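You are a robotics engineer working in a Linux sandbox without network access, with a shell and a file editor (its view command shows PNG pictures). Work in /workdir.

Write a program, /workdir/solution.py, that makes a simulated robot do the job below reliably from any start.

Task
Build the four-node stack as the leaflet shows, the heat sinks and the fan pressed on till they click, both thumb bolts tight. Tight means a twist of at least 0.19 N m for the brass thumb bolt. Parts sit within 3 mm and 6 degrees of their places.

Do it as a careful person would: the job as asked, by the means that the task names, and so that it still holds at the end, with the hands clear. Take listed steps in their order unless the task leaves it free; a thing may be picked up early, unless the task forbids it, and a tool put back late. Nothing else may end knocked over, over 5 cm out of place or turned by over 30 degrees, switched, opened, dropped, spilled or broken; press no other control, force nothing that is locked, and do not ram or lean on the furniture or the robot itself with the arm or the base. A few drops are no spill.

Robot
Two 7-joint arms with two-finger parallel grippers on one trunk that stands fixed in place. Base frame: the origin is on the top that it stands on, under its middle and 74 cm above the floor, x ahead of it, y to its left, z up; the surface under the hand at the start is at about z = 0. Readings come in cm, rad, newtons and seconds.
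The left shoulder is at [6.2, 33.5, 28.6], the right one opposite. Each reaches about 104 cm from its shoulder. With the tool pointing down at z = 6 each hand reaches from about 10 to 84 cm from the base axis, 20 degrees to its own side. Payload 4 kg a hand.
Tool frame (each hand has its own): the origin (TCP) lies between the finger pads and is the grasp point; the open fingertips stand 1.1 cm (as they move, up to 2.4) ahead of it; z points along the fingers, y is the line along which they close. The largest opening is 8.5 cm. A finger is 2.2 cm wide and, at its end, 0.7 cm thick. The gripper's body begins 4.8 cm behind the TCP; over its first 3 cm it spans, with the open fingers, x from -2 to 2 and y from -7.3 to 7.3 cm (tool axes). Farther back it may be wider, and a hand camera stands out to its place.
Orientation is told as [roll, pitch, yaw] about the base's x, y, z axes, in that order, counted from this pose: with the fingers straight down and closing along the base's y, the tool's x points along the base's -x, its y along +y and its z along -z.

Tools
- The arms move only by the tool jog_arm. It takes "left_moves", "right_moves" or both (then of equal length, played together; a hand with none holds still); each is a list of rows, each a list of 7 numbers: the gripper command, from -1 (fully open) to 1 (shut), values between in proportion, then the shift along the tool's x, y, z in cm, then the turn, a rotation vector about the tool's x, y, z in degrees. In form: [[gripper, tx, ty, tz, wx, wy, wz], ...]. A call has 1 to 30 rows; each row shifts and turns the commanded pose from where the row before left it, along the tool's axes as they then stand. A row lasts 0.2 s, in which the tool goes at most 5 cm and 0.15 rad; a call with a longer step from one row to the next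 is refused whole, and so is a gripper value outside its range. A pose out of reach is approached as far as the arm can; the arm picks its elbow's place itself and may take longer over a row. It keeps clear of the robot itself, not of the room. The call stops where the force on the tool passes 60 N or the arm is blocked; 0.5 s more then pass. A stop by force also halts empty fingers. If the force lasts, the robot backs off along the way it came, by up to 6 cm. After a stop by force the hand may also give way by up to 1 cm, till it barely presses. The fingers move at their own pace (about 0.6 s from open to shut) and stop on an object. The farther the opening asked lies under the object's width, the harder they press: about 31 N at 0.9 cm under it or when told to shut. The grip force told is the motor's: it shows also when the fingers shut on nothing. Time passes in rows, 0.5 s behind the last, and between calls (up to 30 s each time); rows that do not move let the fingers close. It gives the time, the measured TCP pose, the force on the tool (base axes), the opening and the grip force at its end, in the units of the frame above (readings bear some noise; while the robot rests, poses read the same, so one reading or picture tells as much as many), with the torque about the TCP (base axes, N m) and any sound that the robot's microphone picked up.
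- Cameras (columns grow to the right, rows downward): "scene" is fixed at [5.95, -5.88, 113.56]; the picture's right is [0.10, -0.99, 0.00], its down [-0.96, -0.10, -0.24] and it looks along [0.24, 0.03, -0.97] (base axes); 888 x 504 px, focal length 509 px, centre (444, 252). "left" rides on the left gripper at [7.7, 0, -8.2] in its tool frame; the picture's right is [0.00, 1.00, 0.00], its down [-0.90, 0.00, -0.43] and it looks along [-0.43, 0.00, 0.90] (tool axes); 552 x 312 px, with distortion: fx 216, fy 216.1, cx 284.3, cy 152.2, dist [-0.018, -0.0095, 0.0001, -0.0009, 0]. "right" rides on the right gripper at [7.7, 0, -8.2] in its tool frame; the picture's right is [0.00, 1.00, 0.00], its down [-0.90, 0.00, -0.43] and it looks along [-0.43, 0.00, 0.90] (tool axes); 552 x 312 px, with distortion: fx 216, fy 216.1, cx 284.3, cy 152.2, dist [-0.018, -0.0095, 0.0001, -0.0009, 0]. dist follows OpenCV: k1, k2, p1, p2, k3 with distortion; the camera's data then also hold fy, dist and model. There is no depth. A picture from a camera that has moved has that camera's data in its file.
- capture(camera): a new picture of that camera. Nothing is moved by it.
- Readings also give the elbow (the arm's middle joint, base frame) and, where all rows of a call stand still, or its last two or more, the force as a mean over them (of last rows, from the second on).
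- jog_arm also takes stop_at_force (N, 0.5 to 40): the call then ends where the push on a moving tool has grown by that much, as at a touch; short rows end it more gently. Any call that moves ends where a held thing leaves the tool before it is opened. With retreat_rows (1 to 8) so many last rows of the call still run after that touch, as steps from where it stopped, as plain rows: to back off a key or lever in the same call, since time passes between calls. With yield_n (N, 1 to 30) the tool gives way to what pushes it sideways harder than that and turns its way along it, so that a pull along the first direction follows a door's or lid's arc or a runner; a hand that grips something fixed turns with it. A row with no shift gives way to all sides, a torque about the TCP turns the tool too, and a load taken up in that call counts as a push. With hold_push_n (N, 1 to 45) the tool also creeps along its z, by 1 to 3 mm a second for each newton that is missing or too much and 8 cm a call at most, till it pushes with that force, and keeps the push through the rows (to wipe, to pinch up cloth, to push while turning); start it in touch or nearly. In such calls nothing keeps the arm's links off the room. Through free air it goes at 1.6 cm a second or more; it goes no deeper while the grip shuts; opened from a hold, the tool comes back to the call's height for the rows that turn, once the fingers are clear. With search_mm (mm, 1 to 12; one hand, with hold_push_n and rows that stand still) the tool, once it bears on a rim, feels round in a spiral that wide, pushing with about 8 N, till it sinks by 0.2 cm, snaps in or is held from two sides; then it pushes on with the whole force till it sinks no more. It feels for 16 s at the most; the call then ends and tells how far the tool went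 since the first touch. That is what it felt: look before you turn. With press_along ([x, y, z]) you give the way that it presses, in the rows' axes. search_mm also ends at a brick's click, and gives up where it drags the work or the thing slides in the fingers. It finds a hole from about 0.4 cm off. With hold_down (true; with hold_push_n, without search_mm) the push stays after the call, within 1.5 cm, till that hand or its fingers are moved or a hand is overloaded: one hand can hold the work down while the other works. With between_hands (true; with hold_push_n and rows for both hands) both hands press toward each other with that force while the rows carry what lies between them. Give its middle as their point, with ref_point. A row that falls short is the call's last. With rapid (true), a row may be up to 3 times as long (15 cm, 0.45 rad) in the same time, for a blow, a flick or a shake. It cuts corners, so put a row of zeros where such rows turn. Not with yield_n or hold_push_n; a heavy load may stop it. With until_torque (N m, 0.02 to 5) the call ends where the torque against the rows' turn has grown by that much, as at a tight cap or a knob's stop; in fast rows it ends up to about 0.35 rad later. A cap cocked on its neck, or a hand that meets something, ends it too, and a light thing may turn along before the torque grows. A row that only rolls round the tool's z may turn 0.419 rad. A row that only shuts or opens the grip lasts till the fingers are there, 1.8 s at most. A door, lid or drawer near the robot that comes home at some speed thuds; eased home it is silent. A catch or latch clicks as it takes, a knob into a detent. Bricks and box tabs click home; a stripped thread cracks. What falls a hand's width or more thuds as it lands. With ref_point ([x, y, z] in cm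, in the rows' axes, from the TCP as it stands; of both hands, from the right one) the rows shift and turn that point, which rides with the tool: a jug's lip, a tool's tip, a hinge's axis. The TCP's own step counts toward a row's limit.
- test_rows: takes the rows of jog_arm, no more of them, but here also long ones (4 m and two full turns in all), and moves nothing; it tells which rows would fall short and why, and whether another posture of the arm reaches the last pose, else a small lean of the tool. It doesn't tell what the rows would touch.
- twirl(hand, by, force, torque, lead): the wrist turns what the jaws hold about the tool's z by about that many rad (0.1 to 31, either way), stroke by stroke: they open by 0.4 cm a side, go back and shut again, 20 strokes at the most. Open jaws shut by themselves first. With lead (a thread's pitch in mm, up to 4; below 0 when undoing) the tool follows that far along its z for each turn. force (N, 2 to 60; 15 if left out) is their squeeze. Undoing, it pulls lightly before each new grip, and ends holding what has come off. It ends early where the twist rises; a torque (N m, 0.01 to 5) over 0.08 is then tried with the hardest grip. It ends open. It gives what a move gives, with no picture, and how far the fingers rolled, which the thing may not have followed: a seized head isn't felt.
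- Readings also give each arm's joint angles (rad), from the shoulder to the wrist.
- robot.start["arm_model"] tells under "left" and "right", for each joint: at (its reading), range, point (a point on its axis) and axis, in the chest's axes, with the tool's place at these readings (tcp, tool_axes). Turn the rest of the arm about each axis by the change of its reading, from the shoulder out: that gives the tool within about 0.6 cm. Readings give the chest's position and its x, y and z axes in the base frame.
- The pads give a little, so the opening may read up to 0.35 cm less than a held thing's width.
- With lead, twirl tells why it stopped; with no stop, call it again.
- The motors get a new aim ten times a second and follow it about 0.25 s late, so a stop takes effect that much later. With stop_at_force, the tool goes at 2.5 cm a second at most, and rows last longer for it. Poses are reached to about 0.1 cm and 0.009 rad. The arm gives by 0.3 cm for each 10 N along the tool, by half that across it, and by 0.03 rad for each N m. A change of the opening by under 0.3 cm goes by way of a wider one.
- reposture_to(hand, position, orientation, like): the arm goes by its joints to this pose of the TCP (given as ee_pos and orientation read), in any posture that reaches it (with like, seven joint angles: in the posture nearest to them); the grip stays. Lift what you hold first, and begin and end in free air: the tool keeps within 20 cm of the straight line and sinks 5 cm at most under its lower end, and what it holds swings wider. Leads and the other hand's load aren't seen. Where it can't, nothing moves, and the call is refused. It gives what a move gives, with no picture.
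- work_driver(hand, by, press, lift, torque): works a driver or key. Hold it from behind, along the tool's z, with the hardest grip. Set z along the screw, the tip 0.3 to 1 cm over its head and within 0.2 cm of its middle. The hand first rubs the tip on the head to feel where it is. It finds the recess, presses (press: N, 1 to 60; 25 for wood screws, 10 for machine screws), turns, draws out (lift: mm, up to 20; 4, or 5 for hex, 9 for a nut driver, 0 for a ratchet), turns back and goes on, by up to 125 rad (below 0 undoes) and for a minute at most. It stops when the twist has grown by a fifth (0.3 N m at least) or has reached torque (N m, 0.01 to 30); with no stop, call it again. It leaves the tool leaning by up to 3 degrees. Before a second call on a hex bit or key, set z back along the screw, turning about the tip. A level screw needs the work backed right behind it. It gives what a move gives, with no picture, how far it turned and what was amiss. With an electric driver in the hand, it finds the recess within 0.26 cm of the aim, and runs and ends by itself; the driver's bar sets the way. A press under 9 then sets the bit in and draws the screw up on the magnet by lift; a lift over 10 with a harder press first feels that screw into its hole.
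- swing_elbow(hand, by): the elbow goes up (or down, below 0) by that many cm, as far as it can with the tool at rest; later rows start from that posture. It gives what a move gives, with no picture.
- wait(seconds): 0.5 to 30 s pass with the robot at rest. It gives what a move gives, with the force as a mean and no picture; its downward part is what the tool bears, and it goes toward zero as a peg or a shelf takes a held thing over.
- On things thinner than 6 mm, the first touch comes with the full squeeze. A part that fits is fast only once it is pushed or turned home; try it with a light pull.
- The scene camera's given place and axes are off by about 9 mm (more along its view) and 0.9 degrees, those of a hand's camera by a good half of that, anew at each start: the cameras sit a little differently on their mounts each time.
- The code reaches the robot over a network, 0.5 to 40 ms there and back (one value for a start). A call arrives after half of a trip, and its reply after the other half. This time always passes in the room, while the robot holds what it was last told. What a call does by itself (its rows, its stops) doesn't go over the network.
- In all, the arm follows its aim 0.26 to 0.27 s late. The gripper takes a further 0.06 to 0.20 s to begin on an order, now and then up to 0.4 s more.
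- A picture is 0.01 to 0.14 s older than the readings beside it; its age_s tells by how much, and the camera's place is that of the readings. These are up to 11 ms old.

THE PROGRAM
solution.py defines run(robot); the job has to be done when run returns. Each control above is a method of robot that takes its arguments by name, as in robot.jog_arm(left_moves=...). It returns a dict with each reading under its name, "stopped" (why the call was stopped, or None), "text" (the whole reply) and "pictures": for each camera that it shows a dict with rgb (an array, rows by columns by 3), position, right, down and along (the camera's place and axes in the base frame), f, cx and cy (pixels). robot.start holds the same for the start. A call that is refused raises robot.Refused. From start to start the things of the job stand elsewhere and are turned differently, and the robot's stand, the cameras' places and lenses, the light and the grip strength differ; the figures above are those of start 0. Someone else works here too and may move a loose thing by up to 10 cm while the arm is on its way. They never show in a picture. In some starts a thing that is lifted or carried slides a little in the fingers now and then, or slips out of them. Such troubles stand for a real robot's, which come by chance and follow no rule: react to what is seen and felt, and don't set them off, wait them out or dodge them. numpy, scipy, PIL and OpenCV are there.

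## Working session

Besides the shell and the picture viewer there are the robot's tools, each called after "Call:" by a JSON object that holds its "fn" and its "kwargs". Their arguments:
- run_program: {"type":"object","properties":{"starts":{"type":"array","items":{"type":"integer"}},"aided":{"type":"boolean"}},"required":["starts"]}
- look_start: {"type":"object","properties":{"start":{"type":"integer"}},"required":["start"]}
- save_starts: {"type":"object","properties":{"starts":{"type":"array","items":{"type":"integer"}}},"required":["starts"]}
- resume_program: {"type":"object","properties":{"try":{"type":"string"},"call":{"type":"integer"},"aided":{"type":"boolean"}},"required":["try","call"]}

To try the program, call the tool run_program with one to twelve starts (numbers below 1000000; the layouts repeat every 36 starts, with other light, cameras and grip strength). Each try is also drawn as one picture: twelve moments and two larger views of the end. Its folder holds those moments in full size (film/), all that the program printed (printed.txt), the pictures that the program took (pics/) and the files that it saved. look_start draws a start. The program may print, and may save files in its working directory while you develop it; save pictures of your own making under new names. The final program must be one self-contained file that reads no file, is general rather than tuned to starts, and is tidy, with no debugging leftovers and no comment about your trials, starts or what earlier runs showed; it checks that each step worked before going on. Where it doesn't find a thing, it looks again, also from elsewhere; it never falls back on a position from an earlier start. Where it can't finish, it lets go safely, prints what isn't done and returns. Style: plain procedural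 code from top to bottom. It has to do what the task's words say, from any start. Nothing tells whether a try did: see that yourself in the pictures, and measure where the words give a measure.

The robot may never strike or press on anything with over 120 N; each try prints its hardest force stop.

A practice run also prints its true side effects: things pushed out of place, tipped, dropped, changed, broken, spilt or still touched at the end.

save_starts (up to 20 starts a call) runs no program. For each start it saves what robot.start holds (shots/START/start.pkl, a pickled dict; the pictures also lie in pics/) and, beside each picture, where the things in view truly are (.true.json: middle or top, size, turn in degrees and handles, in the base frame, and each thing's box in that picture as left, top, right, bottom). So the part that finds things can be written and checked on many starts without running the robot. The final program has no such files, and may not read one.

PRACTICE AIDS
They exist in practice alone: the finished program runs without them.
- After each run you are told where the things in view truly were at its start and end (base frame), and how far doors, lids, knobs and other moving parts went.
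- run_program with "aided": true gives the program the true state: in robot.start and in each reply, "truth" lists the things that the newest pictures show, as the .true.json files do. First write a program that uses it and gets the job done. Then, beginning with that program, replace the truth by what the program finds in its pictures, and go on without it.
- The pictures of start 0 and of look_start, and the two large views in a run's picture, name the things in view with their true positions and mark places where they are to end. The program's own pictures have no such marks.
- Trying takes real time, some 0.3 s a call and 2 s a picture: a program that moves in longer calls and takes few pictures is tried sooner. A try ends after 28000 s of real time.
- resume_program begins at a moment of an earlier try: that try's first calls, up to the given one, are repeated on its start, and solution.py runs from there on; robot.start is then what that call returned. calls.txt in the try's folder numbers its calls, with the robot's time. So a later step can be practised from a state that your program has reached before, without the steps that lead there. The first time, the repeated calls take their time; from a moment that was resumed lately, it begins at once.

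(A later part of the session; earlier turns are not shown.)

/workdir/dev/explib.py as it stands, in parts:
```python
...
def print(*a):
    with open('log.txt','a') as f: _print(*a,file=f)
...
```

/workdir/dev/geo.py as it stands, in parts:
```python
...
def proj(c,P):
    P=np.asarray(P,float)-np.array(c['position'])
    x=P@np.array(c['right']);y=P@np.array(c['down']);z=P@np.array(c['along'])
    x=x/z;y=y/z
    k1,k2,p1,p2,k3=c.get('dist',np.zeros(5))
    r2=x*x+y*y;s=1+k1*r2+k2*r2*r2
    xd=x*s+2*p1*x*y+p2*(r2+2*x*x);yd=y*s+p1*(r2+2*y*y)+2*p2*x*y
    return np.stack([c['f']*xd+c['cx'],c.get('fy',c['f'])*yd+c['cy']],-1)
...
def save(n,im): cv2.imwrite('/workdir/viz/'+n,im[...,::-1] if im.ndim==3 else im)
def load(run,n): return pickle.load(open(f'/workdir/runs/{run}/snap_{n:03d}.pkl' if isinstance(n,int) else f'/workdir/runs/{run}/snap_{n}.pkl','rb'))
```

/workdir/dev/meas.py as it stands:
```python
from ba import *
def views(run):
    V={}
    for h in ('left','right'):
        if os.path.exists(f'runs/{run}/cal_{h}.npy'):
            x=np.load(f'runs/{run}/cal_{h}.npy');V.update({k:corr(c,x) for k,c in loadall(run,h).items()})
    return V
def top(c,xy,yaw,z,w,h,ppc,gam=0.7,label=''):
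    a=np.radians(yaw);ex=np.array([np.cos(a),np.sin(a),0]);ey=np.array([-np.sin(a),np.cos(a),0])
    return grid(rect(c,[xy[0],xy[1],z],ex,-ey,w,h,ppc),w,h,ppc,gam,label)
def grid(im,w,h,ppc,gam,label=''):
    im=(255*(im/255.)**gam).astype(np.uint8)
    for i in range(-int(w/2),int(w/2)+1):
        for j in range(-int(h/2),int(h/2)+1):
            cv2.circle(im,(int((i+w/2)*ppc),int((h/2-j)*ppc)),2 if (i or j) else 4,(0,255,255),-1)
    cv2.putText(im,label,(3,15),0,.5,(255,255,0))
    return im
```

View /workdir/viz/a.jpg

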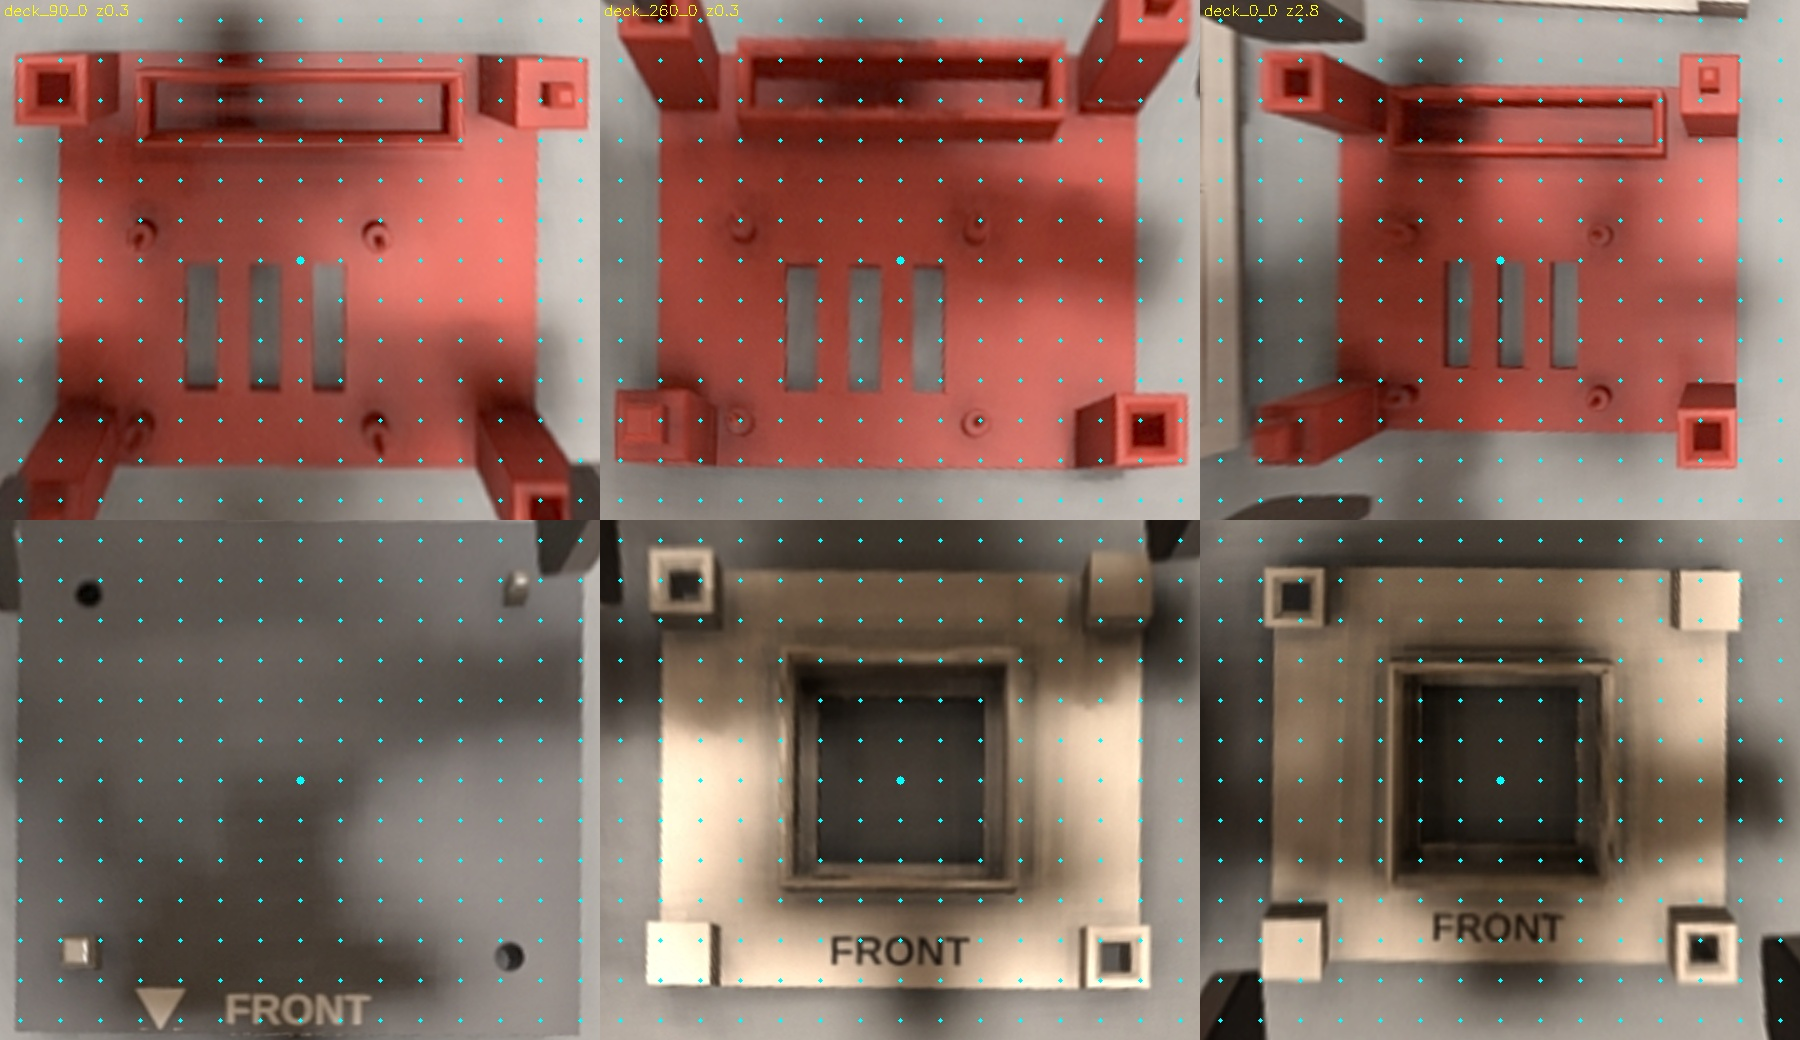

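View /workdir/viz/b.jpg

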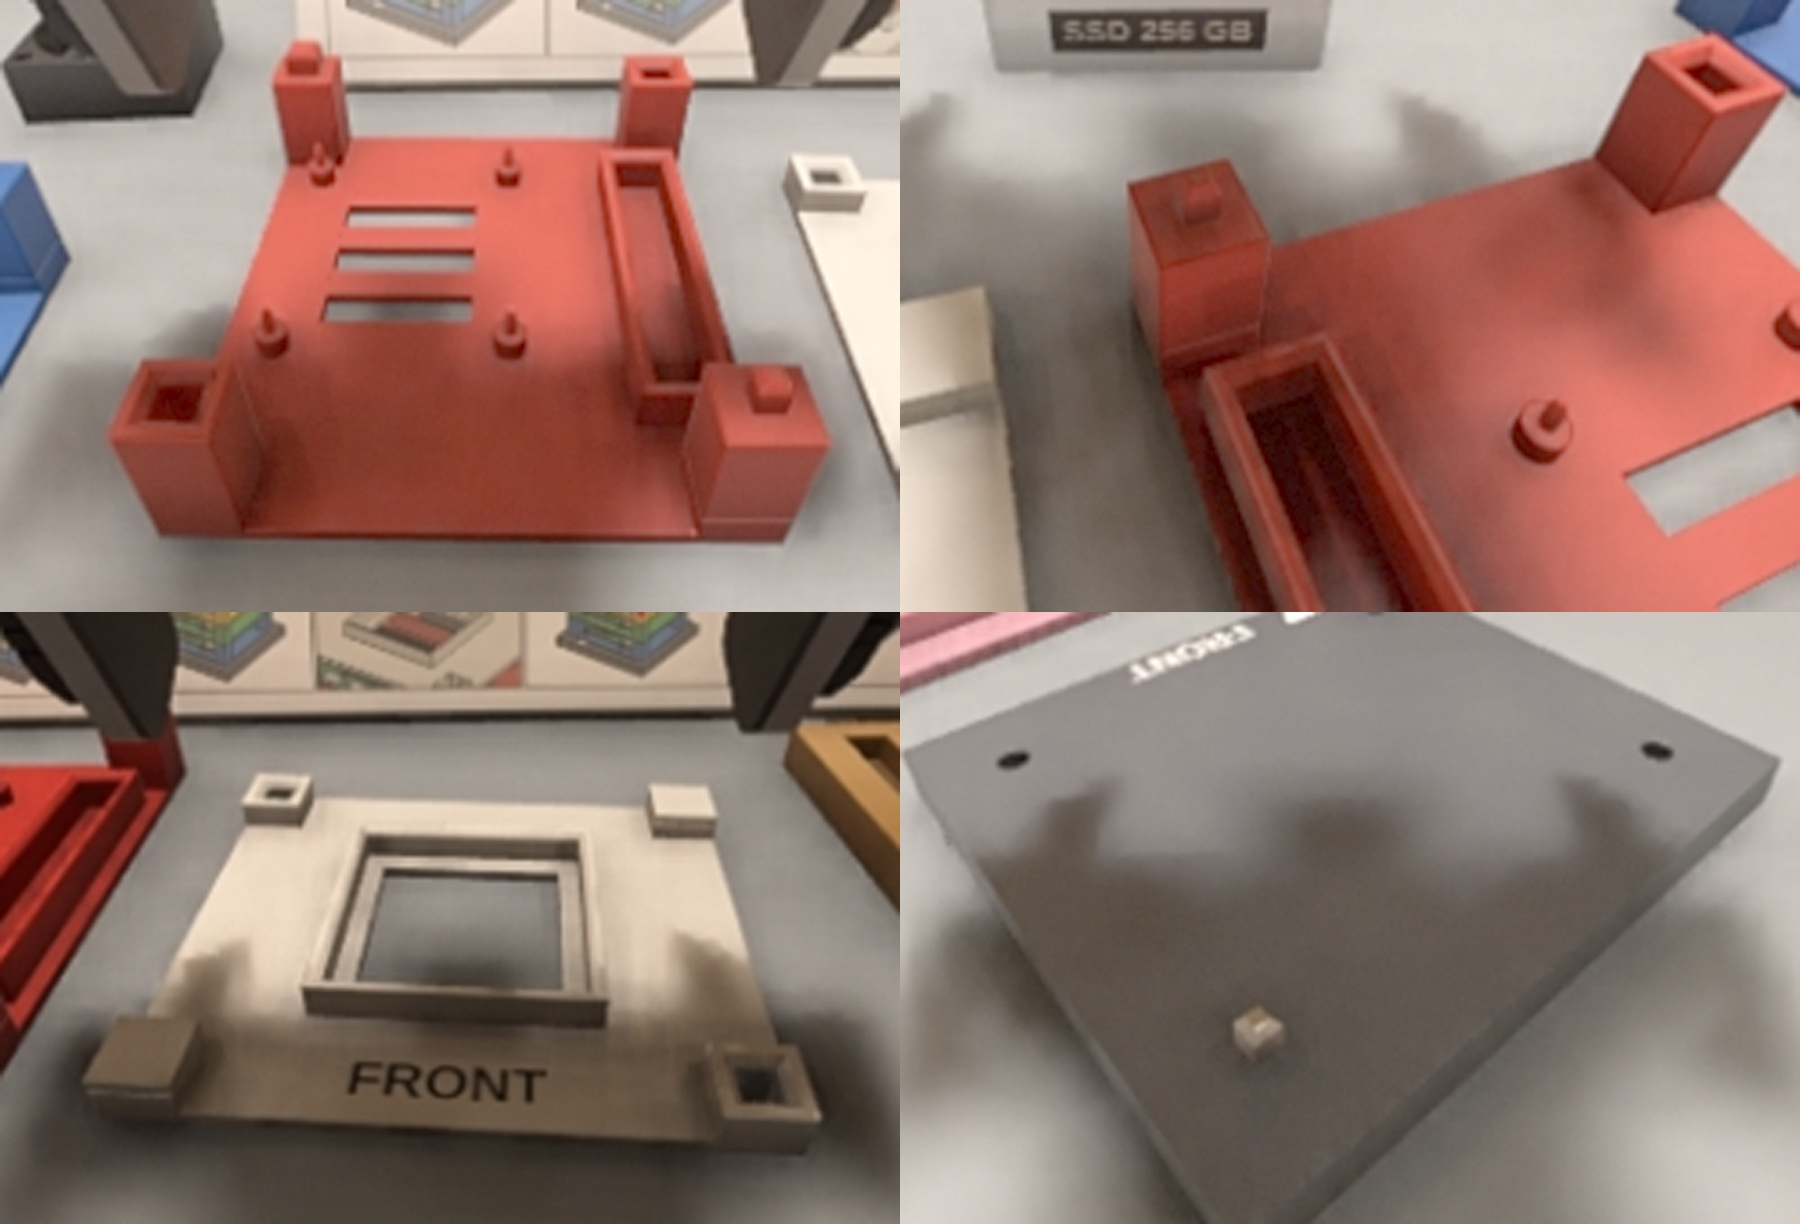

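```bash
cd /workdir && python3 -c "
import sys; sys.path.insert(0,'dev')
from meas import *
V=views('005_start0')
r1=[top(V[k],(31.5,-19.3),-37,z,10,7,60,.55,label=f'{k} z{z}') for k,z in (('board_233_0',1.76),('board_53_0',1.76),('board_143_0',1.76),('board_-37_0',1.76),('board_143_0',3.2))]
r1.append(top(V['fan_0_0'],(55.3,24.5),0,1.5,10,7,60,.5))
save('a.jpg',np.vstack([np.hstack(r1[:3]),np.hstack(r1[3:])]))
cr=lambda k,x,y,g=.55:(255*(cv2.resize(V[k]['rgb'][y:y+110,x:x+150][::-1,::-1],None,fx=4,fy=4,interpolation=cv2.INTER_CUBIC)/255.)**g).astype(np.uint8)
save('b.jpg',np.vstack([np.hstack([cr('boardl_-37_-28',215,110),cr('boardl_53_-28',210,100),cr('boardl_53_-28',402,0)]),np.hstack([cr('boardl_-37_-28',0,90),cr('r3',230,100),cr('r2',230,100)]),np.hstack([cr('r5',215,202),cr('r5',200,110),cr('fanl_0_-25',170,120)])]))
"
```

```text
(no output)
```

View /workdir/viz/a.jpg

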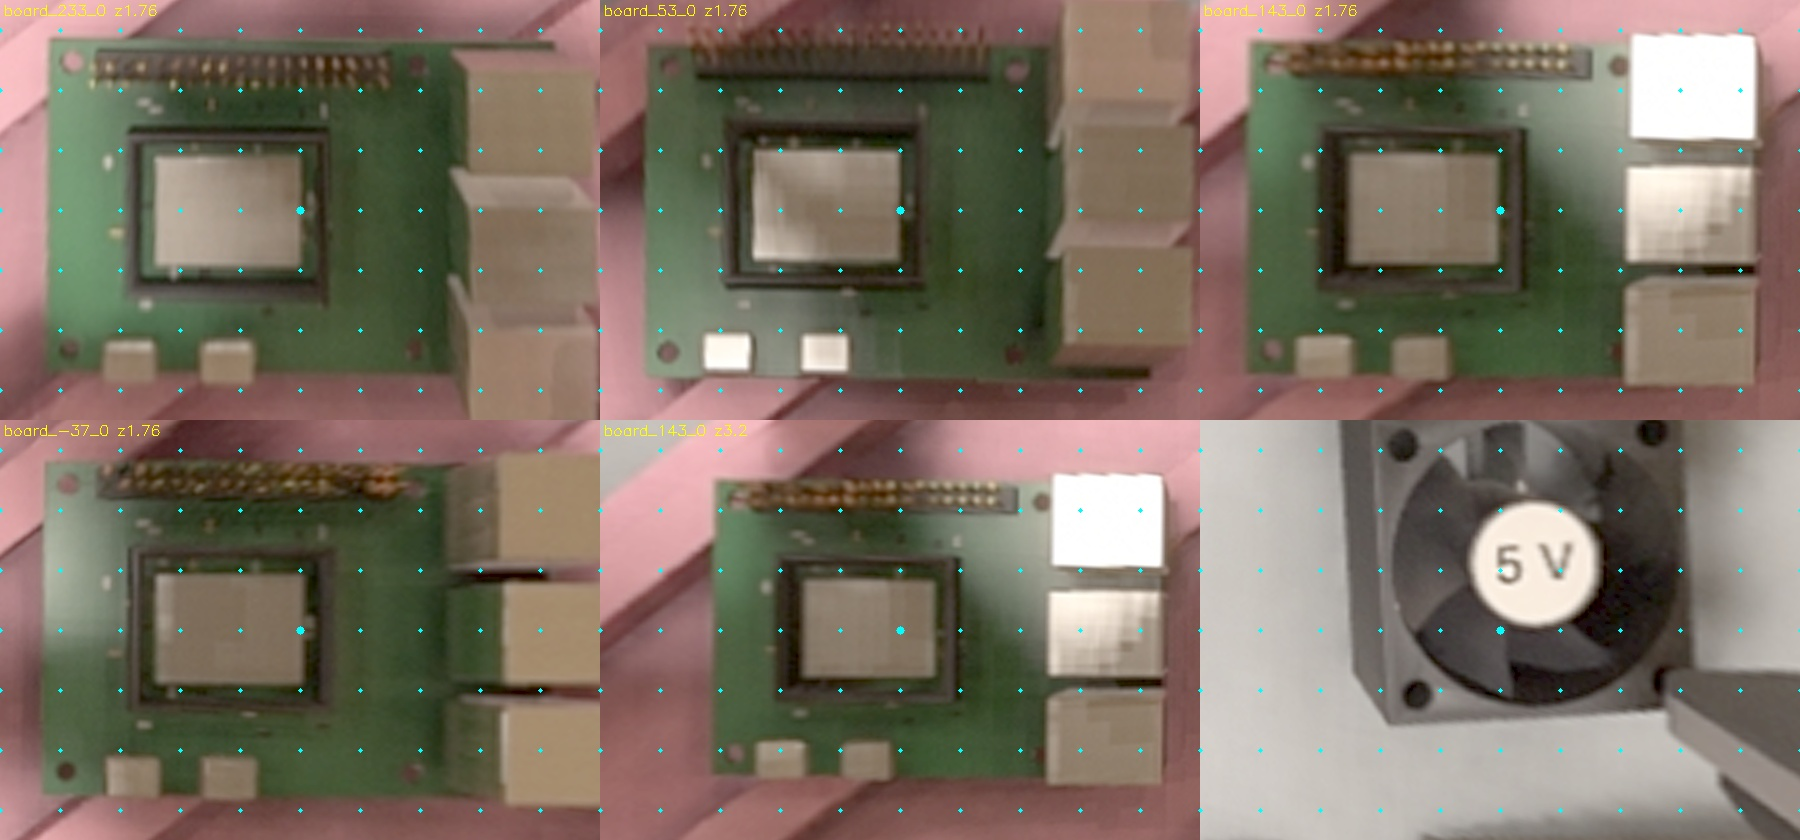

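View /workdir/viz/b.jpg

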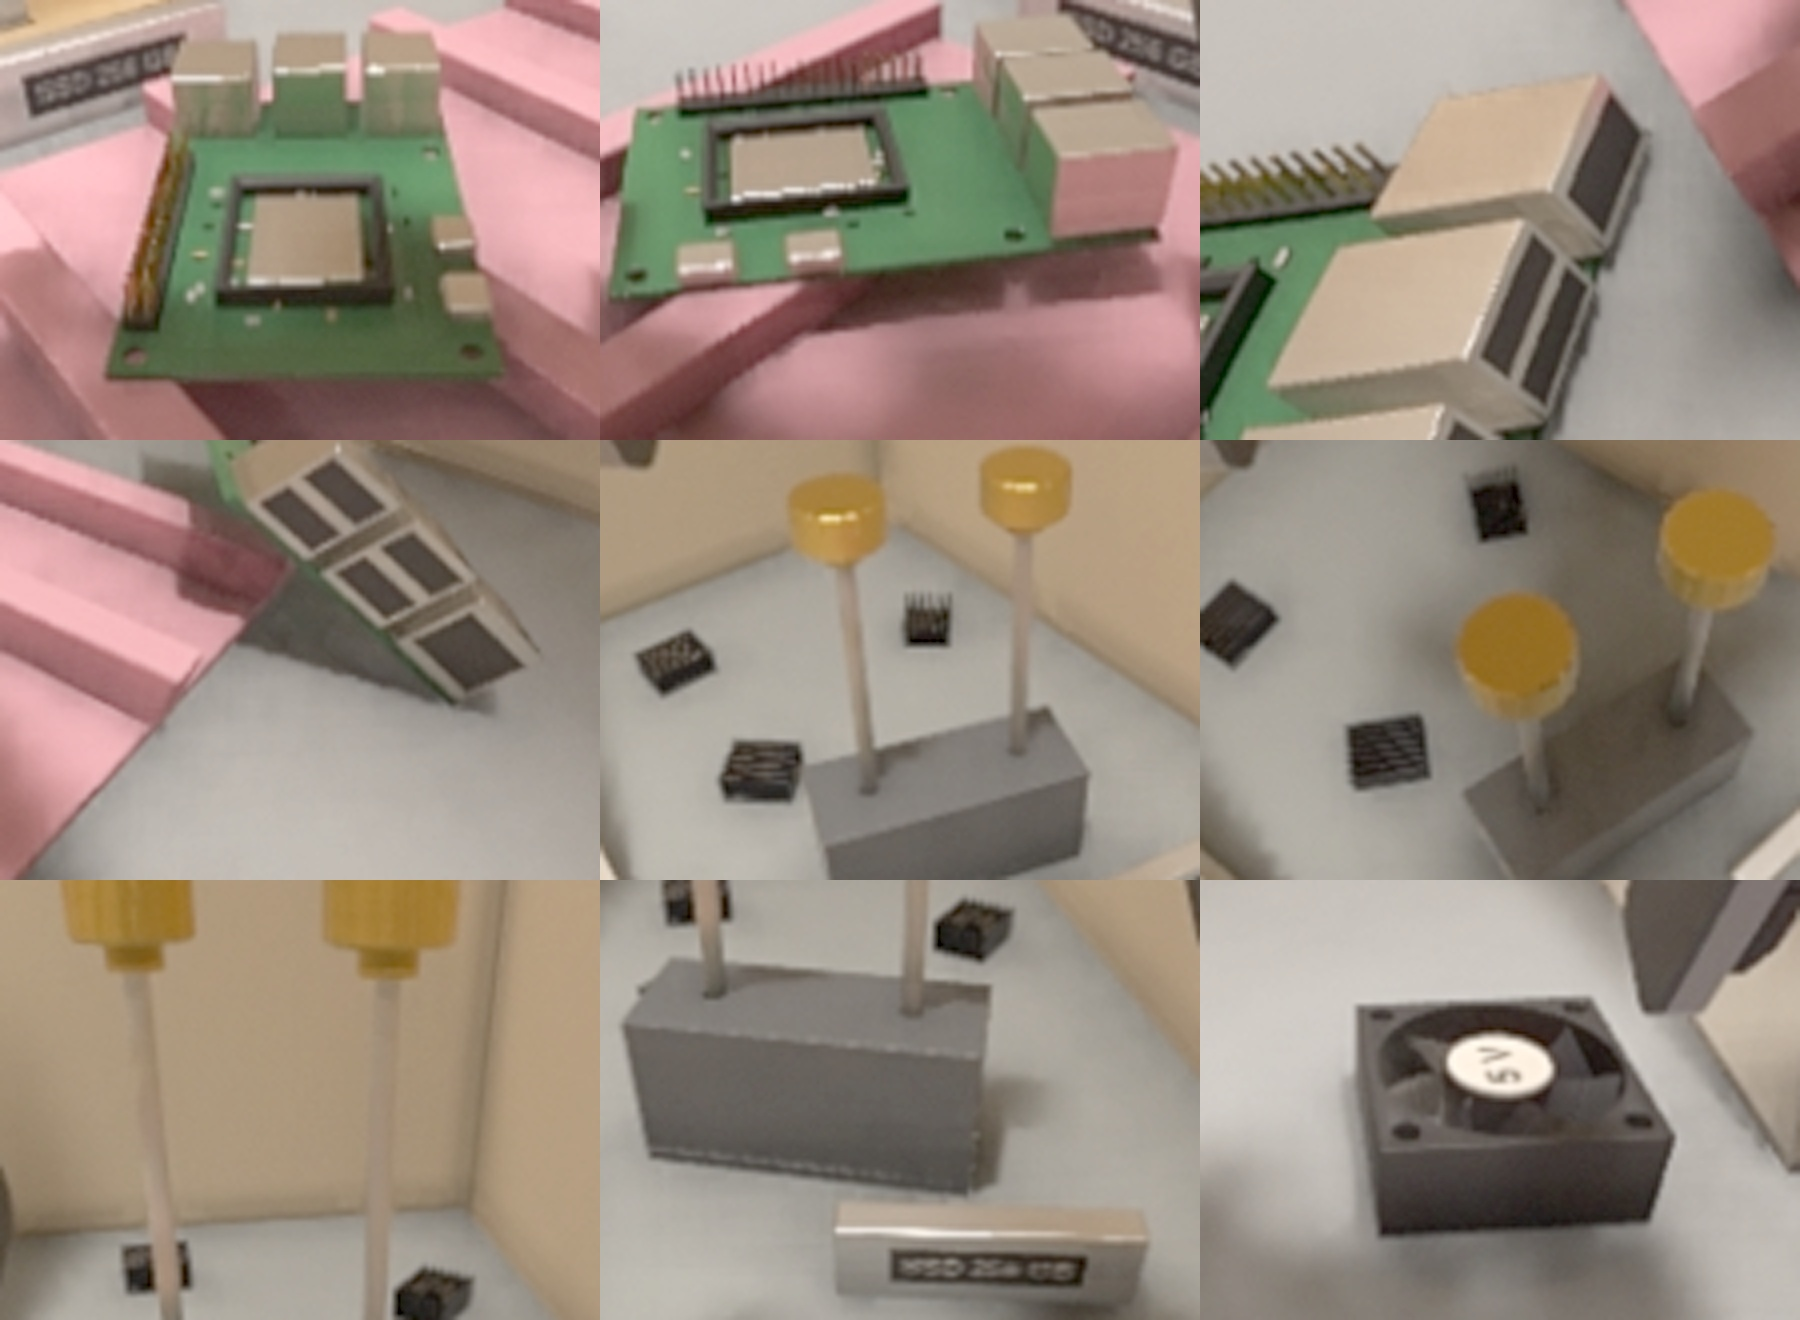

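```bash
cd /workdir && cat > dev/fitdims.py <<'E'
from meas import *
def box(cx,cy,sx,sy,z0,z1,m=0): return [cx-sx/2,cy-sy/2,z0,cx+sx/2,cy+sy/2,z1,m]
def frame(cx,cy,sx,sy,ix,iy,z0,z1,m=0):
    return [box(cx,cy+s*(sy+iy)/4,sx,(sy-iy)/2,z0,z1,m) for s in(-1,1)]+[box(cx+s*(sx+ix)/4,cy,(sx-ix)/2,iy,z0,z1,m) for s in(-1,1)]
def samples(B,step=.2):
    out=[]
    for i,b in enumerate(B):
        for ax in range(3):
            n=max(1,int((b[3+ax]-b[ax])/step));o=[a for a in range(3) if a!=ax]
            if b[3+ax]-b[ax]<.25: continue
            for s in (0,1):
                for t in (0,1):
                    for k in range(n):
                        f=np.zeros(3);f[ax]=(k+.5)/n;f[o[0]]=s;f[o[1]]=t
                        p=b[:3]+f*(b[3:6]-b[:3]);ms=[]
                        for u in(-1,1):
                            for v in(-1,1):
                                q=p.copy();q[o[0]]+=u*.011;q[o[1]]+=v*.011
                                ins=((q>B[:,:3])&(q<B[:,3:6])).all(1)
                                if ins.any(): ms.append(B[ins,6].max())
                        if len(ms)==1 or (len(ms)<4 and len(set(ms))>1): out.append((i,*f,ax))
    return np.array(out)
def pts(B,Rg,S):
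    i=S[:,0].astype(int);P=B[i,:3]+S[:,1:4]*(B[i,3:6]-B[i,:3]);D=np.eye(3)[S[:,4].astype(int)]
    for x,y,z,r,n in Rg:
        a=np.arange(n)*2*np.pi/n
        P=np.vstack([P,np.c_[x+r*np.cos(a),y+r*np.sin(a),z+0*a]]);D=np.vstack([D,np.c_[-np.sin(a),np.cos(a),0*a]])
    return P,D
def hidden(P,eye,B):
    d=eye-P;d[abs(d)<1e-9]=1e-9
    a=(B[None,:,:3]+.004-P[:,None])/d[:,None];b=(B[None,:,3:6]-.004-P[:,None])/d[:,None]
    lo=np.minimum(a,b).max(2);hi=np.maximum(a,b).min(2)
    return ((hi>lo)&(hi>0)).any(1)
def fit(fn,par,V,keys,fixed=(),show=None,mask=None,rads=(3,2,1.5,1.2,1.2)):
    names=[k for k in par if k not in fixed]
    def world(par,S):
        B,Rg=fn(**{k:v for k,v in par.items() if k[0]!='_'});B=np.array(B,float)
        if S is None: S=samples(B)
        P,D=pts(B,Rg,S);R=Rot.from_euler('z',par['_a'],degrees=True).as_matrix();t=np.array([par['_x'],par['_y'],par['_z']])
        return P@R.T+t,D@R.T,P,B,R,t,S
    for rad in rads:
        W,D,P,B,R,t,S=world(par,None);obs=[]
        for k in keys:
            c=V[k];uv=proj(c,W);tn=proj(c,W+D*.05)-uv;l=np.linalg.norm(tn,axis=1);tn/=l[:,None];n=np.c_[-tn[:,1],tn[:,0]]
            ok=~hidden(P,R.T@(c['position']-t),B)&(uv[:,0]>4)&(uv[:,0]<547)&(uv[:,1]>4)&(uv[:,1]<307)&(l>.12)&((W-c['position'])@c['along']>5)
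            if mask is not None: ok[ok]&=~mask[c['cam']][uv[ok,1].astype(int),uv[ok,0].astype(int)]
            i=np.flatnonzero(ok)
            if not len(i): continue
            s=np.arange(-rad-.5,rad+.6,.25);m=(uv[i,None]+n[i,None]*s[None,:,None]).astype(np.float32)
            im=cv2.GaussianBlur(c['rgb'].astype(np.float32),(0,0),.5)
            pr=sum(cv2.remap(im,(m[...,0]+e*tn[i,:1]).astype(np.float32),(m[...,1]+e*tn[i,1:]).astype(np.float32),cv2.INTER_CUBIC) for e in(-1,0,1))/3
            g=np.linalg.norm(pr[:,4:]-pr[:,:-4],axis=2);s=s[2:-2];j=g.argmax(1);good=(j>0)&(j<len(s)-1)&(g.max(1)>6)
            i,j,g=i[good],j[good],g[good];r=np.arange(len(i));a,b,cc=g[r,j-1],g[r,j],g[r,j+1]
            d=s[j]+.25*.5*(a-cc)/(a-2*b+cc-1e-9)
            obs.append((c,i,n[i],uv[i]+n[i]*d[:,None],np.sqrt(np.minimum(b/25,1))))
        x0=np.array([par[k] for k in names],float)
        def res(x):
            W=world({**par,**dict(zip(names,x))},S)[0]
            return np.concatenate([((proj(c,W[i])-q)*n).sum(1)*w for c,i,n,q,w in obs]+[(x-x0)*.5])
        r=least_squares(res,x0,loss='cauchy',f_scale=.3);par={**par,**dict(zip(names,r.x))}
    print(fn.__name__,len(r.fun),'med %.3f'%np.median(abs(r.fun)),' '.join(f'{k}={v:.3f}' for k,v in par.items()))
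    ims=[]
    for k in show or []:
        W,D,P,B,R,t,S=world(par,None);c=V[k];uv=proj(c,W)[~hidden(P,R.T@(c['position']-t),B)]
        m=(uv.min(0)+uv.max(0))/2;z=min(560/np.ptp(uv[:,0]),400/np.ptp(uv[:,1]))
        im=cv2.warpAffine(c['rgb'],np.array([[z,0,300-z*m[0]],[0,z,220-z*m[1]]]),(600,440),flags=cv2.INTER_CUBIC);im=(255*(im/255.)**.6).astype(np.uint8)
        for u in (uv-m)*z+[300,220]: cv2.circle(im,(int(round(u[0])),int(round(u[1]))),1,(0,255,255),-1)
        ims.append(im)
    return par,ims
def deck(L=12,Wd=10.4,t=.25,H=3.0,ps=1.4,px=5.3,py=4.5,hole=.9,p1=.6,p2=.45,ph=3.45,by=3.95,bl=7.7,bw=1.8,bil=7.3,biw=1.4,bh=1.3,vx=-.85,vy=-1.65,vp=1.6,vw=.8,vl=3.2,sx0=-3.9,sx1=1.9,sy0=-4.1,sy1=.8,sr=.3,sh=.7):
    B=frame(0,0,L,Wd,L-1,Wd-1,0,t)[:0]
    B+=[[-L/2,-Wd/2,0,L/2,vy-vl/2,t,0],[-L/2,vy+vl/2,0,L/2,Wd/2,t,0]]
    xs=[-L/2,vx-vp-vw/2,vx-vp+vw/2,vx-vw/2,vx+vw/2,vx+vp-vw/2,vx+vp+vw/2,L/2]
    B+=[[xs[i],vy-vl/2,0,xs[i+1],vy+vl/2,t,0] for i in(0,2,4,6)]
    B+=frame(-px,py,ps,ps,hole,hole,t,H)+frame(px,-py,ps,ps,hole,hole,t,H)+[box(px,py,ps,ps,t,H),box(-px,-py,ps,ps,t,H),box(px,py,p2,p2,H,ph),box(-px,-py,p1,p1,H,ph)]
    B+=frame(0,by,bl,bw,bil,biw,t,bh)
    return B,[(x,y,sh,sr,10) for x in(sx0,sx1) for y in(sy0,sy1)]
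def base(L=14,Wd=12.8,t=1.5,cx=0,cy=.1,px=5.3,py=4.5,r=.3,p1=.6,p2=.45,ph=2):
    return [box(0,0,L,Wd,0,t),box(cx+px,cy+py,p2,p2,t,ph,1),box(cx-px,cy-py,p1,p1,t,ph,1)],[(cx-px,cy+py,t,r,16),(cx+px,cy-py,t,r,16)]
def roof(L=12,Wd=10.4,t=.3,H=.9,H2=.9,ps=1.4,px=5.3,py=4.5,hole=.9,op=4.2,fo=5.6,fi=5.2,fh=1.1,fx=0,fy=0):
    return frame(0,0,L,Wd,op,op,0,t)+frame(-px,py,ps,ps,hole,hole,t,H)+frame(px,-py,ps,ps,hole,hole,t,H)+[box(px,py,ps,ps,t,H2),box(-px,-py,ps,ps,t,H2)]+frame(fx,fy,fo,fo,fi,fi,t,fh),[]
def board(L=8.5,Wd=5.6,t=.16,cx=-1.15,cy=0,cl=2.4,cw=1.8,ch=.35,fl=3.3,fw=2.7,il=2.95,iw=2.35,fh=.55,ux=3.4,ul=1.8,y0=-1.8,y1=0,y2=1.8,w0=1.4,w1=1.4,w2=1.5,h0=1.66,h2=1.5,gx=-1,gy=2.45,gl=5,gw=.5,gh=.4,mx0=-2.8,mx1=-1.2,my=-2.45,ml=.8,mw=.6,mh=.45,hx0=-3.85,hx1=1.95,hy=2.4,hr=.18):
    return [box(0,0,L,Wd,0,t),box(cx,cy,cl,cw,t,ch,1),box(ux,y0,ul,w0,t,h0,1),box(ux,y1,ul,w1,t,h0,1),box(ux,y2,ul,w2,t,h2,1),box(gx,gy,gl,gw,t,gh,2),box(mx0,my,ml,mw,t,mh,1),box(mx1,my,ml,mw,t,mh,1)]+frame(cx,cy,fl,fw,il,iw,t,fh,2),[(x,y,t,hr,12) for x in(hx0,hx1) for y in(-hy,hy)]
def drive(L=7,Wd=1.1,H=2.2,ll=4.4,z0=.6,z1=1.6):
    return [box(0,0,L,Wd,0,H),box(0,0,ll,Wd+.002,z0,z1,1)],[]
def fan(L=5,H=2,r=1.05,hz=2,rb=2.35,hx=2.05,hr=.25):
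    return [box(0,0,L,L,0,H)],[(0,0,H,r,40),(0,0,H,rb,60)]+[(x,y,H,hr,10) for x in(-hx,hx) for y in(-hx,hx)]
import inspect
def P0(fn,x,y,z,a): return {'_x':x,'_y':y,'_z':z,'_a':a,**{k:v.default for k,v in inspect.signature(fn).parameters.items()}}
def masks(V): return {h:cv2.dilate((np.percentile([c['rgb'].max(2) for c in V.values() if c['cam']==h],80,axis=0)<75).astype(np.uint8),np.ones((9,9)))>0 for h in set(c['cam'] for c in V.values())}
if __name__=='__main__':
    V=views('005_start0');M=masks(V);K=lambda *p:[k for k in V if k.startswith(p)]
    I=[]
    for fn,p,ks,sh,fx in ((deck,(45.6,14.6,0,179),K('deck','roof','drivel_161'),'deckl_0_-25',('_z',)),(base,(25.5,-1.1,0,-4),K('base'),'basel_90_-28',('_z',)),(roof,(43.9,1,0,-94),K('roof','deck'),'roofl_0_-28',('_z',)),(board,(31.47,-19.27,1.6,-37),K('board'),'board_53_0',('t',)),(drive,(34,11.9,0,71),K('drive','deck'),'drivel_161_-25',('_z',)),(fan,(55.65,25.7,0,3),K('fan'),'fanl_0_-25',('_z',))):
        I+=fit(fn,P0(fn,*p),V,ks,fx,[sh],M)[1]
    save('a.jpg',np.vstack([np.hstack(I[:3]),np.hstack(I[3:])]))
E
time python3 dev/fitdims.py
```

```text
deck 10306 med 0.201 _x=45.653 _y=14.598 _z=0.000 _a=178.585 L=12.025 Wd=10.419 t=0.246 H=2.747 ps=1.493 px=5.258 py=4.455 hole=1.092 p1=0.806 p2=0.506 ph=3.241 by=3.897 bl=7.797 bw=1.685 bil=7.129 biw=1.222 bh=1.125 vx=-0.795 vy=-1.703 vp=1.600 vw=0.799 vl=3.198 sx0=-3.852 sx1=1.946 sy0=-4.112 sy1=0.689 sr=0.332 sh=0.749
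base 1972 med 0.149 _x=25.501 _y=-1.062 _z=0.000 _a=-4.416 L=13.992 Wd=12.759 t=1.348 cx=0.009 cy=0.016 px=5.246 py=4.449 r=0.331 p1=0.510 p2=0.292 ph=1.994
roof 7656 med 0.229 _x=43.926 _y=0.979 _z=0.000 _a=-94.467 L=12.016 Wd=10.422 t=0.239 H=0.933 H2=0.938 ps=1.504 px=5.259 py=4.457 hole=0.934 op=4.204 fo=5.306 fi=5.233 fh=0.803 fx=-0.002 fy=0.002
board 3665 med 0.193 _x=31.489 _y=-19.281 _z=1.560 _a=-37.450 L=8.463 Wd=5.587 t=0.160 cx=-1.188 cy=0.005 cl=2.395 cw=1.792 ch=0.323 fl=3.332 fw=2.716 il=2.881 iw=2.520 fh=0.569 ux=3.421 ul=1.882 y0=-1.831 y1=-0.039 y2=1.862 w0=1.466 w1=1.441 w2=1.570 h0=1.625 h2=1.487 gx=-0.944 gy=2.398 gl=4.891 gw=0.493 gh=0.388 mx0=-2.797 mx1=-1.196 my=-2.447 ml=0.769 mw=0.633 mh=0.402 hx0=-3.838 hx1=1.981 hy=2.404 hr=0.169
drive 1647 med 0.289 _x=34.033 _y=11.885 _z=0.000 _a=70.965 L=6.906 Wd=1.064 H=2.111 ll=4.390 z0=0.588 z1=1.652
fan 1062 med 0.171 _x=55.646 _y=25.741 _z=0.000 _a=3.194 L=4.969 H=1.967 r=0.973 hz=2.000 rb=2.303 hx=2.001 hr=0.242
real	0m12.441s
user	0m22.135s
sys	0m0.178s
```

View /workdir/viz/a.jpg

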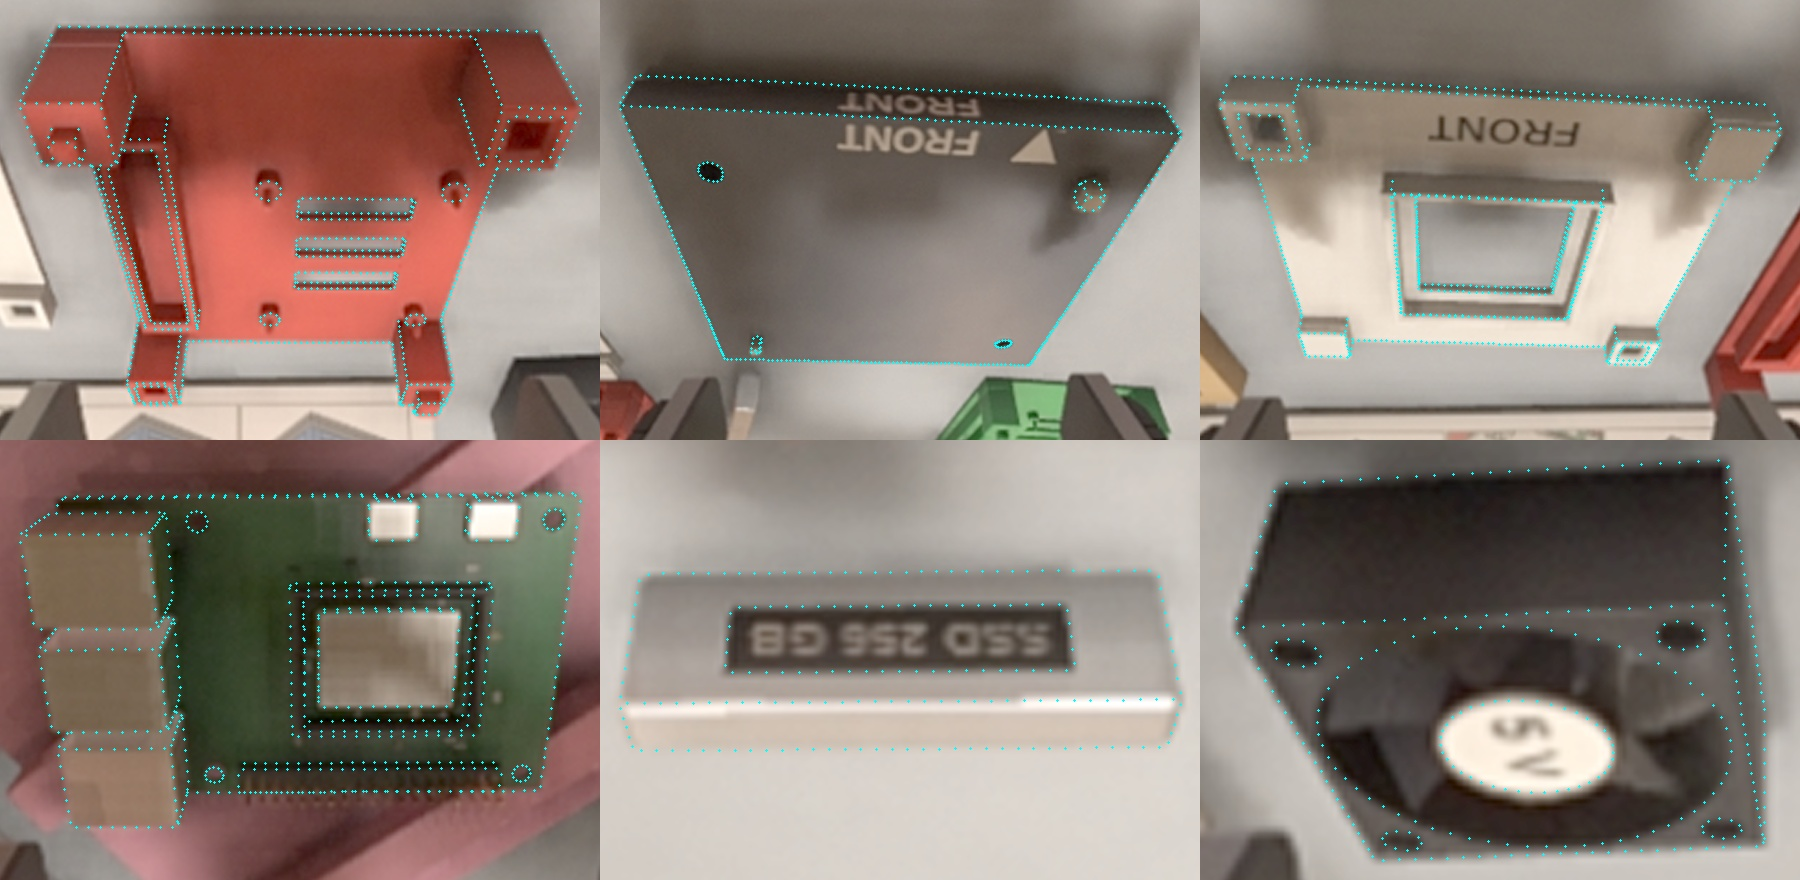

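```bash
cd /workdir && python3 -c "
import pickle,numpy as np
from scipy.spatial.transform import Rotation as Rot
np.set_printoptions(precision=3,suppress=True,linewidth=220)
for s in (0,7):
  am=pickle.load(open(f'shots/{s}/start.pkl','rb'))['arm_model']
  for h in am:
    m=am[h];P=np.array(m['point']+[m['tcp']]);A=np.array(m['axis']);R=np.array(m['tool_axes']).T
    for i in range(6,-1,-1):
        Q=Rot.from_rotvec(-A[i]/np.linalg.norm(A[i])*m['at'][i]).as_matrix()
        P[i+1:]=P[i]+(P[i+1:]-P[i])@Q.T;A[i+1:]=A[i+1:]@Q.T;R=Q@R
    print(h,P.round(2).tolist(),A.round(3).tolist(),R.round(3).tolist())
for s in range(36):
  l=pickle.load(open(f'shots/{s}/start.pkl','rb'));print(s,np.round(l['left_joint angles'],1),np.round(l['right_joint angles'],1),np.round(l['right_elbow']))
"
```

```text
left [[6.0, 33.0, -12.83], [6.0, 33.53, 0.0], [6.0, 34.18, 21.04], [5.99, 33.53, 42.08], [5.99, 32.9, 62.92], [6.0, 32.88, 73.52], [5.99, 32.86, 90.26], [5.99, 32.86, 104.47]] [[0.0, 0.0, -1.0], [-0.0, 1.0, 0.0], [-0.0, -0.0, 1.0], [-0.0, 1.0, 0.0], [-0.0, -0.0, 1.0], [-0.0, 1.0, -0.0], [-0.0, -0.0, 1.0]] [[-1.0, 0.0, -0.0], [-0.0, -1.0, -0.0], [-0.0, -0.0, 1.0]]
right [[6.0, -33.0, -12.83], [6.01, -33.54, 0.0], [6.01, -34.18, 21.05], [6.01, -33.53, 42.08], [6.01, -32.9, 62.92], [6.01, -32.88, 73.52], [6.02, -32.86, 90.26], [6.01, -32.86, 104.47]] [[0.0, 0.0, 1.0], [-0.0, 1.0, 0.0], [-0.0, -0.0, -1.0], [0.0, 1.0, -0.0], [0.0, -0.0, -1.0], [0.0, 1.0, 0.0], [0.0, -0.0, -1.0]] [[-1.0, -0.0, -0.0], [0.0, -1.0, 0.0], [-0.0, 0.0, 1.0]]
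left [[6.0, 33.0, -12.83], [6.0, 33.54, 0.0], [6.0, 34.17, 21.05], [6.0, 33.54, 42.09], [6.0, 32.9, 62.93], [6.0, 32.88, 73.52], [6.0, 32.86, 90.27], [6.0, 32.86, 104.47]] [[0.0, 0.0, -1.0], [-0.0, 1.0, 0.0], [-0.0, -0.0, 1.0], [0.0, 1.0, 0.0], [0.0, -0.0, 1.0], [0.0, 1.0, -0.0], [0.0, 0.0, 1.0]] [[-1.0, -0.0, 0.0], [0.0, -1.0, 0.0], [0.0, 0.0, 1.0]]
right [[6.0, -33.0, -12.83], [6.0, -33.54, 0.0], [6.0, -34.17, 21.04], [6.0, -33.54, 42.08], [6.0, -32.9, 62.92], [6.0, -32.88, 73.52], [6.01, -32.86, 90.26], [6.01, -32.86, 104.47]] [[0.0, 0.0, 1.0], [0.0, 1.0, 0.0], [-0.0, 0.0, -1.0], [0.0, 1.0, 0.0], [-0.0, -0.0, -1.0], [0.0, 1.0, -0.0], [-0.0, 0.0, -1.0]] [[-1.0, -0.0, 0.0], [0.0, -1.0, -0.0], [0.0, -0.0, 1.0]]
0 [ 0.4  0.7 -0.3  0.9  0.2  1.5  2.5] [-1.8 -0.5 -1.1  2.  -0.5  1.4 -2.3] [  9. -12.  65.]
1 [ 0.5  0.4 -0.2  1.1  0.1  1.6  2.5] [ 0.7  0.2  0.8  1.7 -0.1  1.3 -3. ] [ 13. -29.  70.]
2 [ 0.8  0.6  0.1  0.8 -0.   1.8  2.4] [-1.3  0.1  0.3  1.6 -0.   1.5 -1.6] [  7. -37.  71.]
3 [ 0.7  0.6  0.   0.8 -0.   1.8  2.4] [-1.5 -0.4 -0.8  2.  -0.3  1.4 -2.4] [  3. -17.  68.]
4 [ 0.4  0.7 -0.3  0.9  0.2  1.6  2.5] [-1.8 -0.5 -1.1  1.8 -0.5  1.6 -2.4] [ 10. -11.  64.]
5 [ 0.3  0.6 -0.4  0.9  0.2  1.6  2.5] [-1.9 -0.7 -1.1  1.7 -0.6  1.8 -2.4] [14. -7. 61.]
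6 [ 0.5  0.7 -0.2  0.9  0.1  1.5  2.5] [ 0.6  0.4  1.2  1.4 -0.3  1.6 -2.6] [ 20. -25.  67.]
7 [ 0.3  0.6 -0.4  1.   0.2  1.6  2.5] [ 0.5  0.1  0.7  1.5 -0.1  1.5 -3. ] [ 10. -31.  70.]
8 [ 0.3  0.6 -0.4  1.   0.2  1.5  2.5] [-0.6  0.1 -0.9  1.6  0.1  1.5  2.8] [  8. -36.  71.]
9 [ 0.8  0.6  0.1  0.8 -0.   1.8  2.4] [-0.1  0.1  0.5  1.8 -0.   1.2 -2.6] [ 10. -34.  70.]
10 [ 0.6  0.8 -0.3  0.6  0.2  1.7  2.4] [ 0.2  0.3  0.8  1.5 -0.3  1.4 -2.5] [ 20. -31.  68.]
11 [ 0.5  0.7 -0.1  0.8  0.1  1.7  2.5] [-1.7 -0.4 -1.   2.  -0.4  1.4 -2.4] [  7. -14.  66.]
12 [ 0.5  0.8 -0.3  0.8  0.2  1.6  2.4] [-0.   0.1  0.5  1.7 -0.1  1.4 -2.6] [ 10. -34.  70.]
13 [ 0.8  0.6  0.1  0.9 -0.   1.7  2.4] [-1.4 -0.4 -0.8  1.9 -0.3  1.5 -2.4] [  3. -17.  67.]
14 [ 0.7  0.7 -0.2  1.   0.1  1.5  2.3] [-0.   0.2  0.6  1.6 -0.1  1.4 -2.5] [ 15. -34.  70.]
15 [ 0.7  0.7 -0.2  0.7  0.1  1.8  2.3] [ 0.   0.1  0.6  1.5 -0.1  1.5 -2.6] [ 11. -34.  70.]
16 [ 0.6  0.8 -0.3  0.6  0.2  1.7  2.4] [ 0.5  0.2  1.1  1.5 -0.2  1.6 -2.5] [ 16. -29.  69.]
17 [ 0.6  0.8 -0.2  0.7  0.1  1.6  2.4] [-0.2  0.3  0.5  1.4 -0.2  1.4 -2.4] [ 20. -37.  68.]
18 [ 0.7  0.6  0.   0.8 -0.   1.8  2.4] [ 0.2  0.4  0.9  1.4 -0.3  1.5 -2.5] [ 22. -30.  67.]
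19 [ 0.8  0.7  0.1  0.9 -0.1  1.5  2.4] [ 0.3  0.2  0.9  1.6 -0.2  1.4 -2.6] [ 16. -30.  69.]
20 [ 0.5  0.7 -0.1  0.8  0.1  1.7  2.5] [-2.2 -0.8 -1.3  1.7 -0.8  1.6 -2.2] [24. -9. 58.]
21 [ 0.6  0.9 -0.3  0.5  0.2  1.8  2.4] [ 0.2  0.2  0.8  1.6 -0.1  1.4 -2.6] [ 14. -32.  70.]
22 [ 0.8  0.6  0.   0.8 -0.   1.8  2.4] [ 0.4  0.3  1.   1.6 -0.3  1.4 -2.5] [ 18. -29.  69.]
23 [ 0.6  0.5 -0.2  0.9  0.1  1.7  2.4] [-1.7 -0.5 -1.   1.9 -0.4  1.5 -2.4] [  9. -12.  65.]
24 [ 0.5  0.7 -0.2  0.8  0.1  1.7  2.5] [ 0.5  0.3  1.1  1.4 -0.2  1.6 -2.5] [ 16. -29.  69.]
25 [ 0.5  0.6 -0.4  0.9  0.2  1.7  2.3] [-0.2  0.   0.4  1.5 -0.   1.6 -2.5] [  8. -34.  71.]
26 [ 0.8  0.6  0.1  0.8 -0.1  1.7  2.4] [-0.3 -0.  -0.   1.7 -0.   1.5 -2.8] [  5. -33.  71.]
27 [ 0.7  0.5  0.   0.9 -0.   1.7  2.5] [ 0.5  0.3  1.   1.5 -0.2  1.5 -2.6] [ 16. -29.  69.]
28 [ 0.7  0.8  0.1  0.7 -0.   1.7  2.5] [ 0.3  0.2  0.9  1.6 -0.2  1.4 -2.6] [ 16. -30.  69.]
29 [ 0.8  0.6  0.   0.7 -0.   1.8  2.4] [-1.9 -0.6 -0.9  1.7 -0.5  1.8 -2.2] [13. -9. 63.]
30 [ 0.6  0.7 -0.1  0.8  0.   1.6  2.5] [ 0.3  0.1  0.5  1.7 -0.1  1.3 -3. ] [ 11. -32.  70.]
31 [ 0.5  0.7 -0.2  0.8  0.1  1.7  2.5] [ 0.4  0.1  0.6  1.6 -0.   1.5 -3. ] [  9. -33.  71.]
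32 [ 0.7  0.9  0.   0.5 -0.   1.7  2.4] [-1.3 -0.6 -0.6  2.  -0.3  1.6 -2.3] [-1. -9. 62.]
33 [ 0.6  0.6 -0.2  0.8  0.1  1.8  2.3] [ 0.7  0.2  1.3  1.6 -0.2  1.5 -2.6] [ 13. -28.  70.]
34 [ 0.8  0.6  0.1  0.9 -0.   1.7  2.4] [-0.3  0.2  0.4  1.5 -0.1  1.4 -2.4] [ 14. -36.  70.]
35 [ 0.8  0.6  0.   0.9 -0.   1.6  2.3] [ 0.7  0.4  1.5  1.7 -0.4  1.4 -2.3] [ 21. -22.  67.]
```

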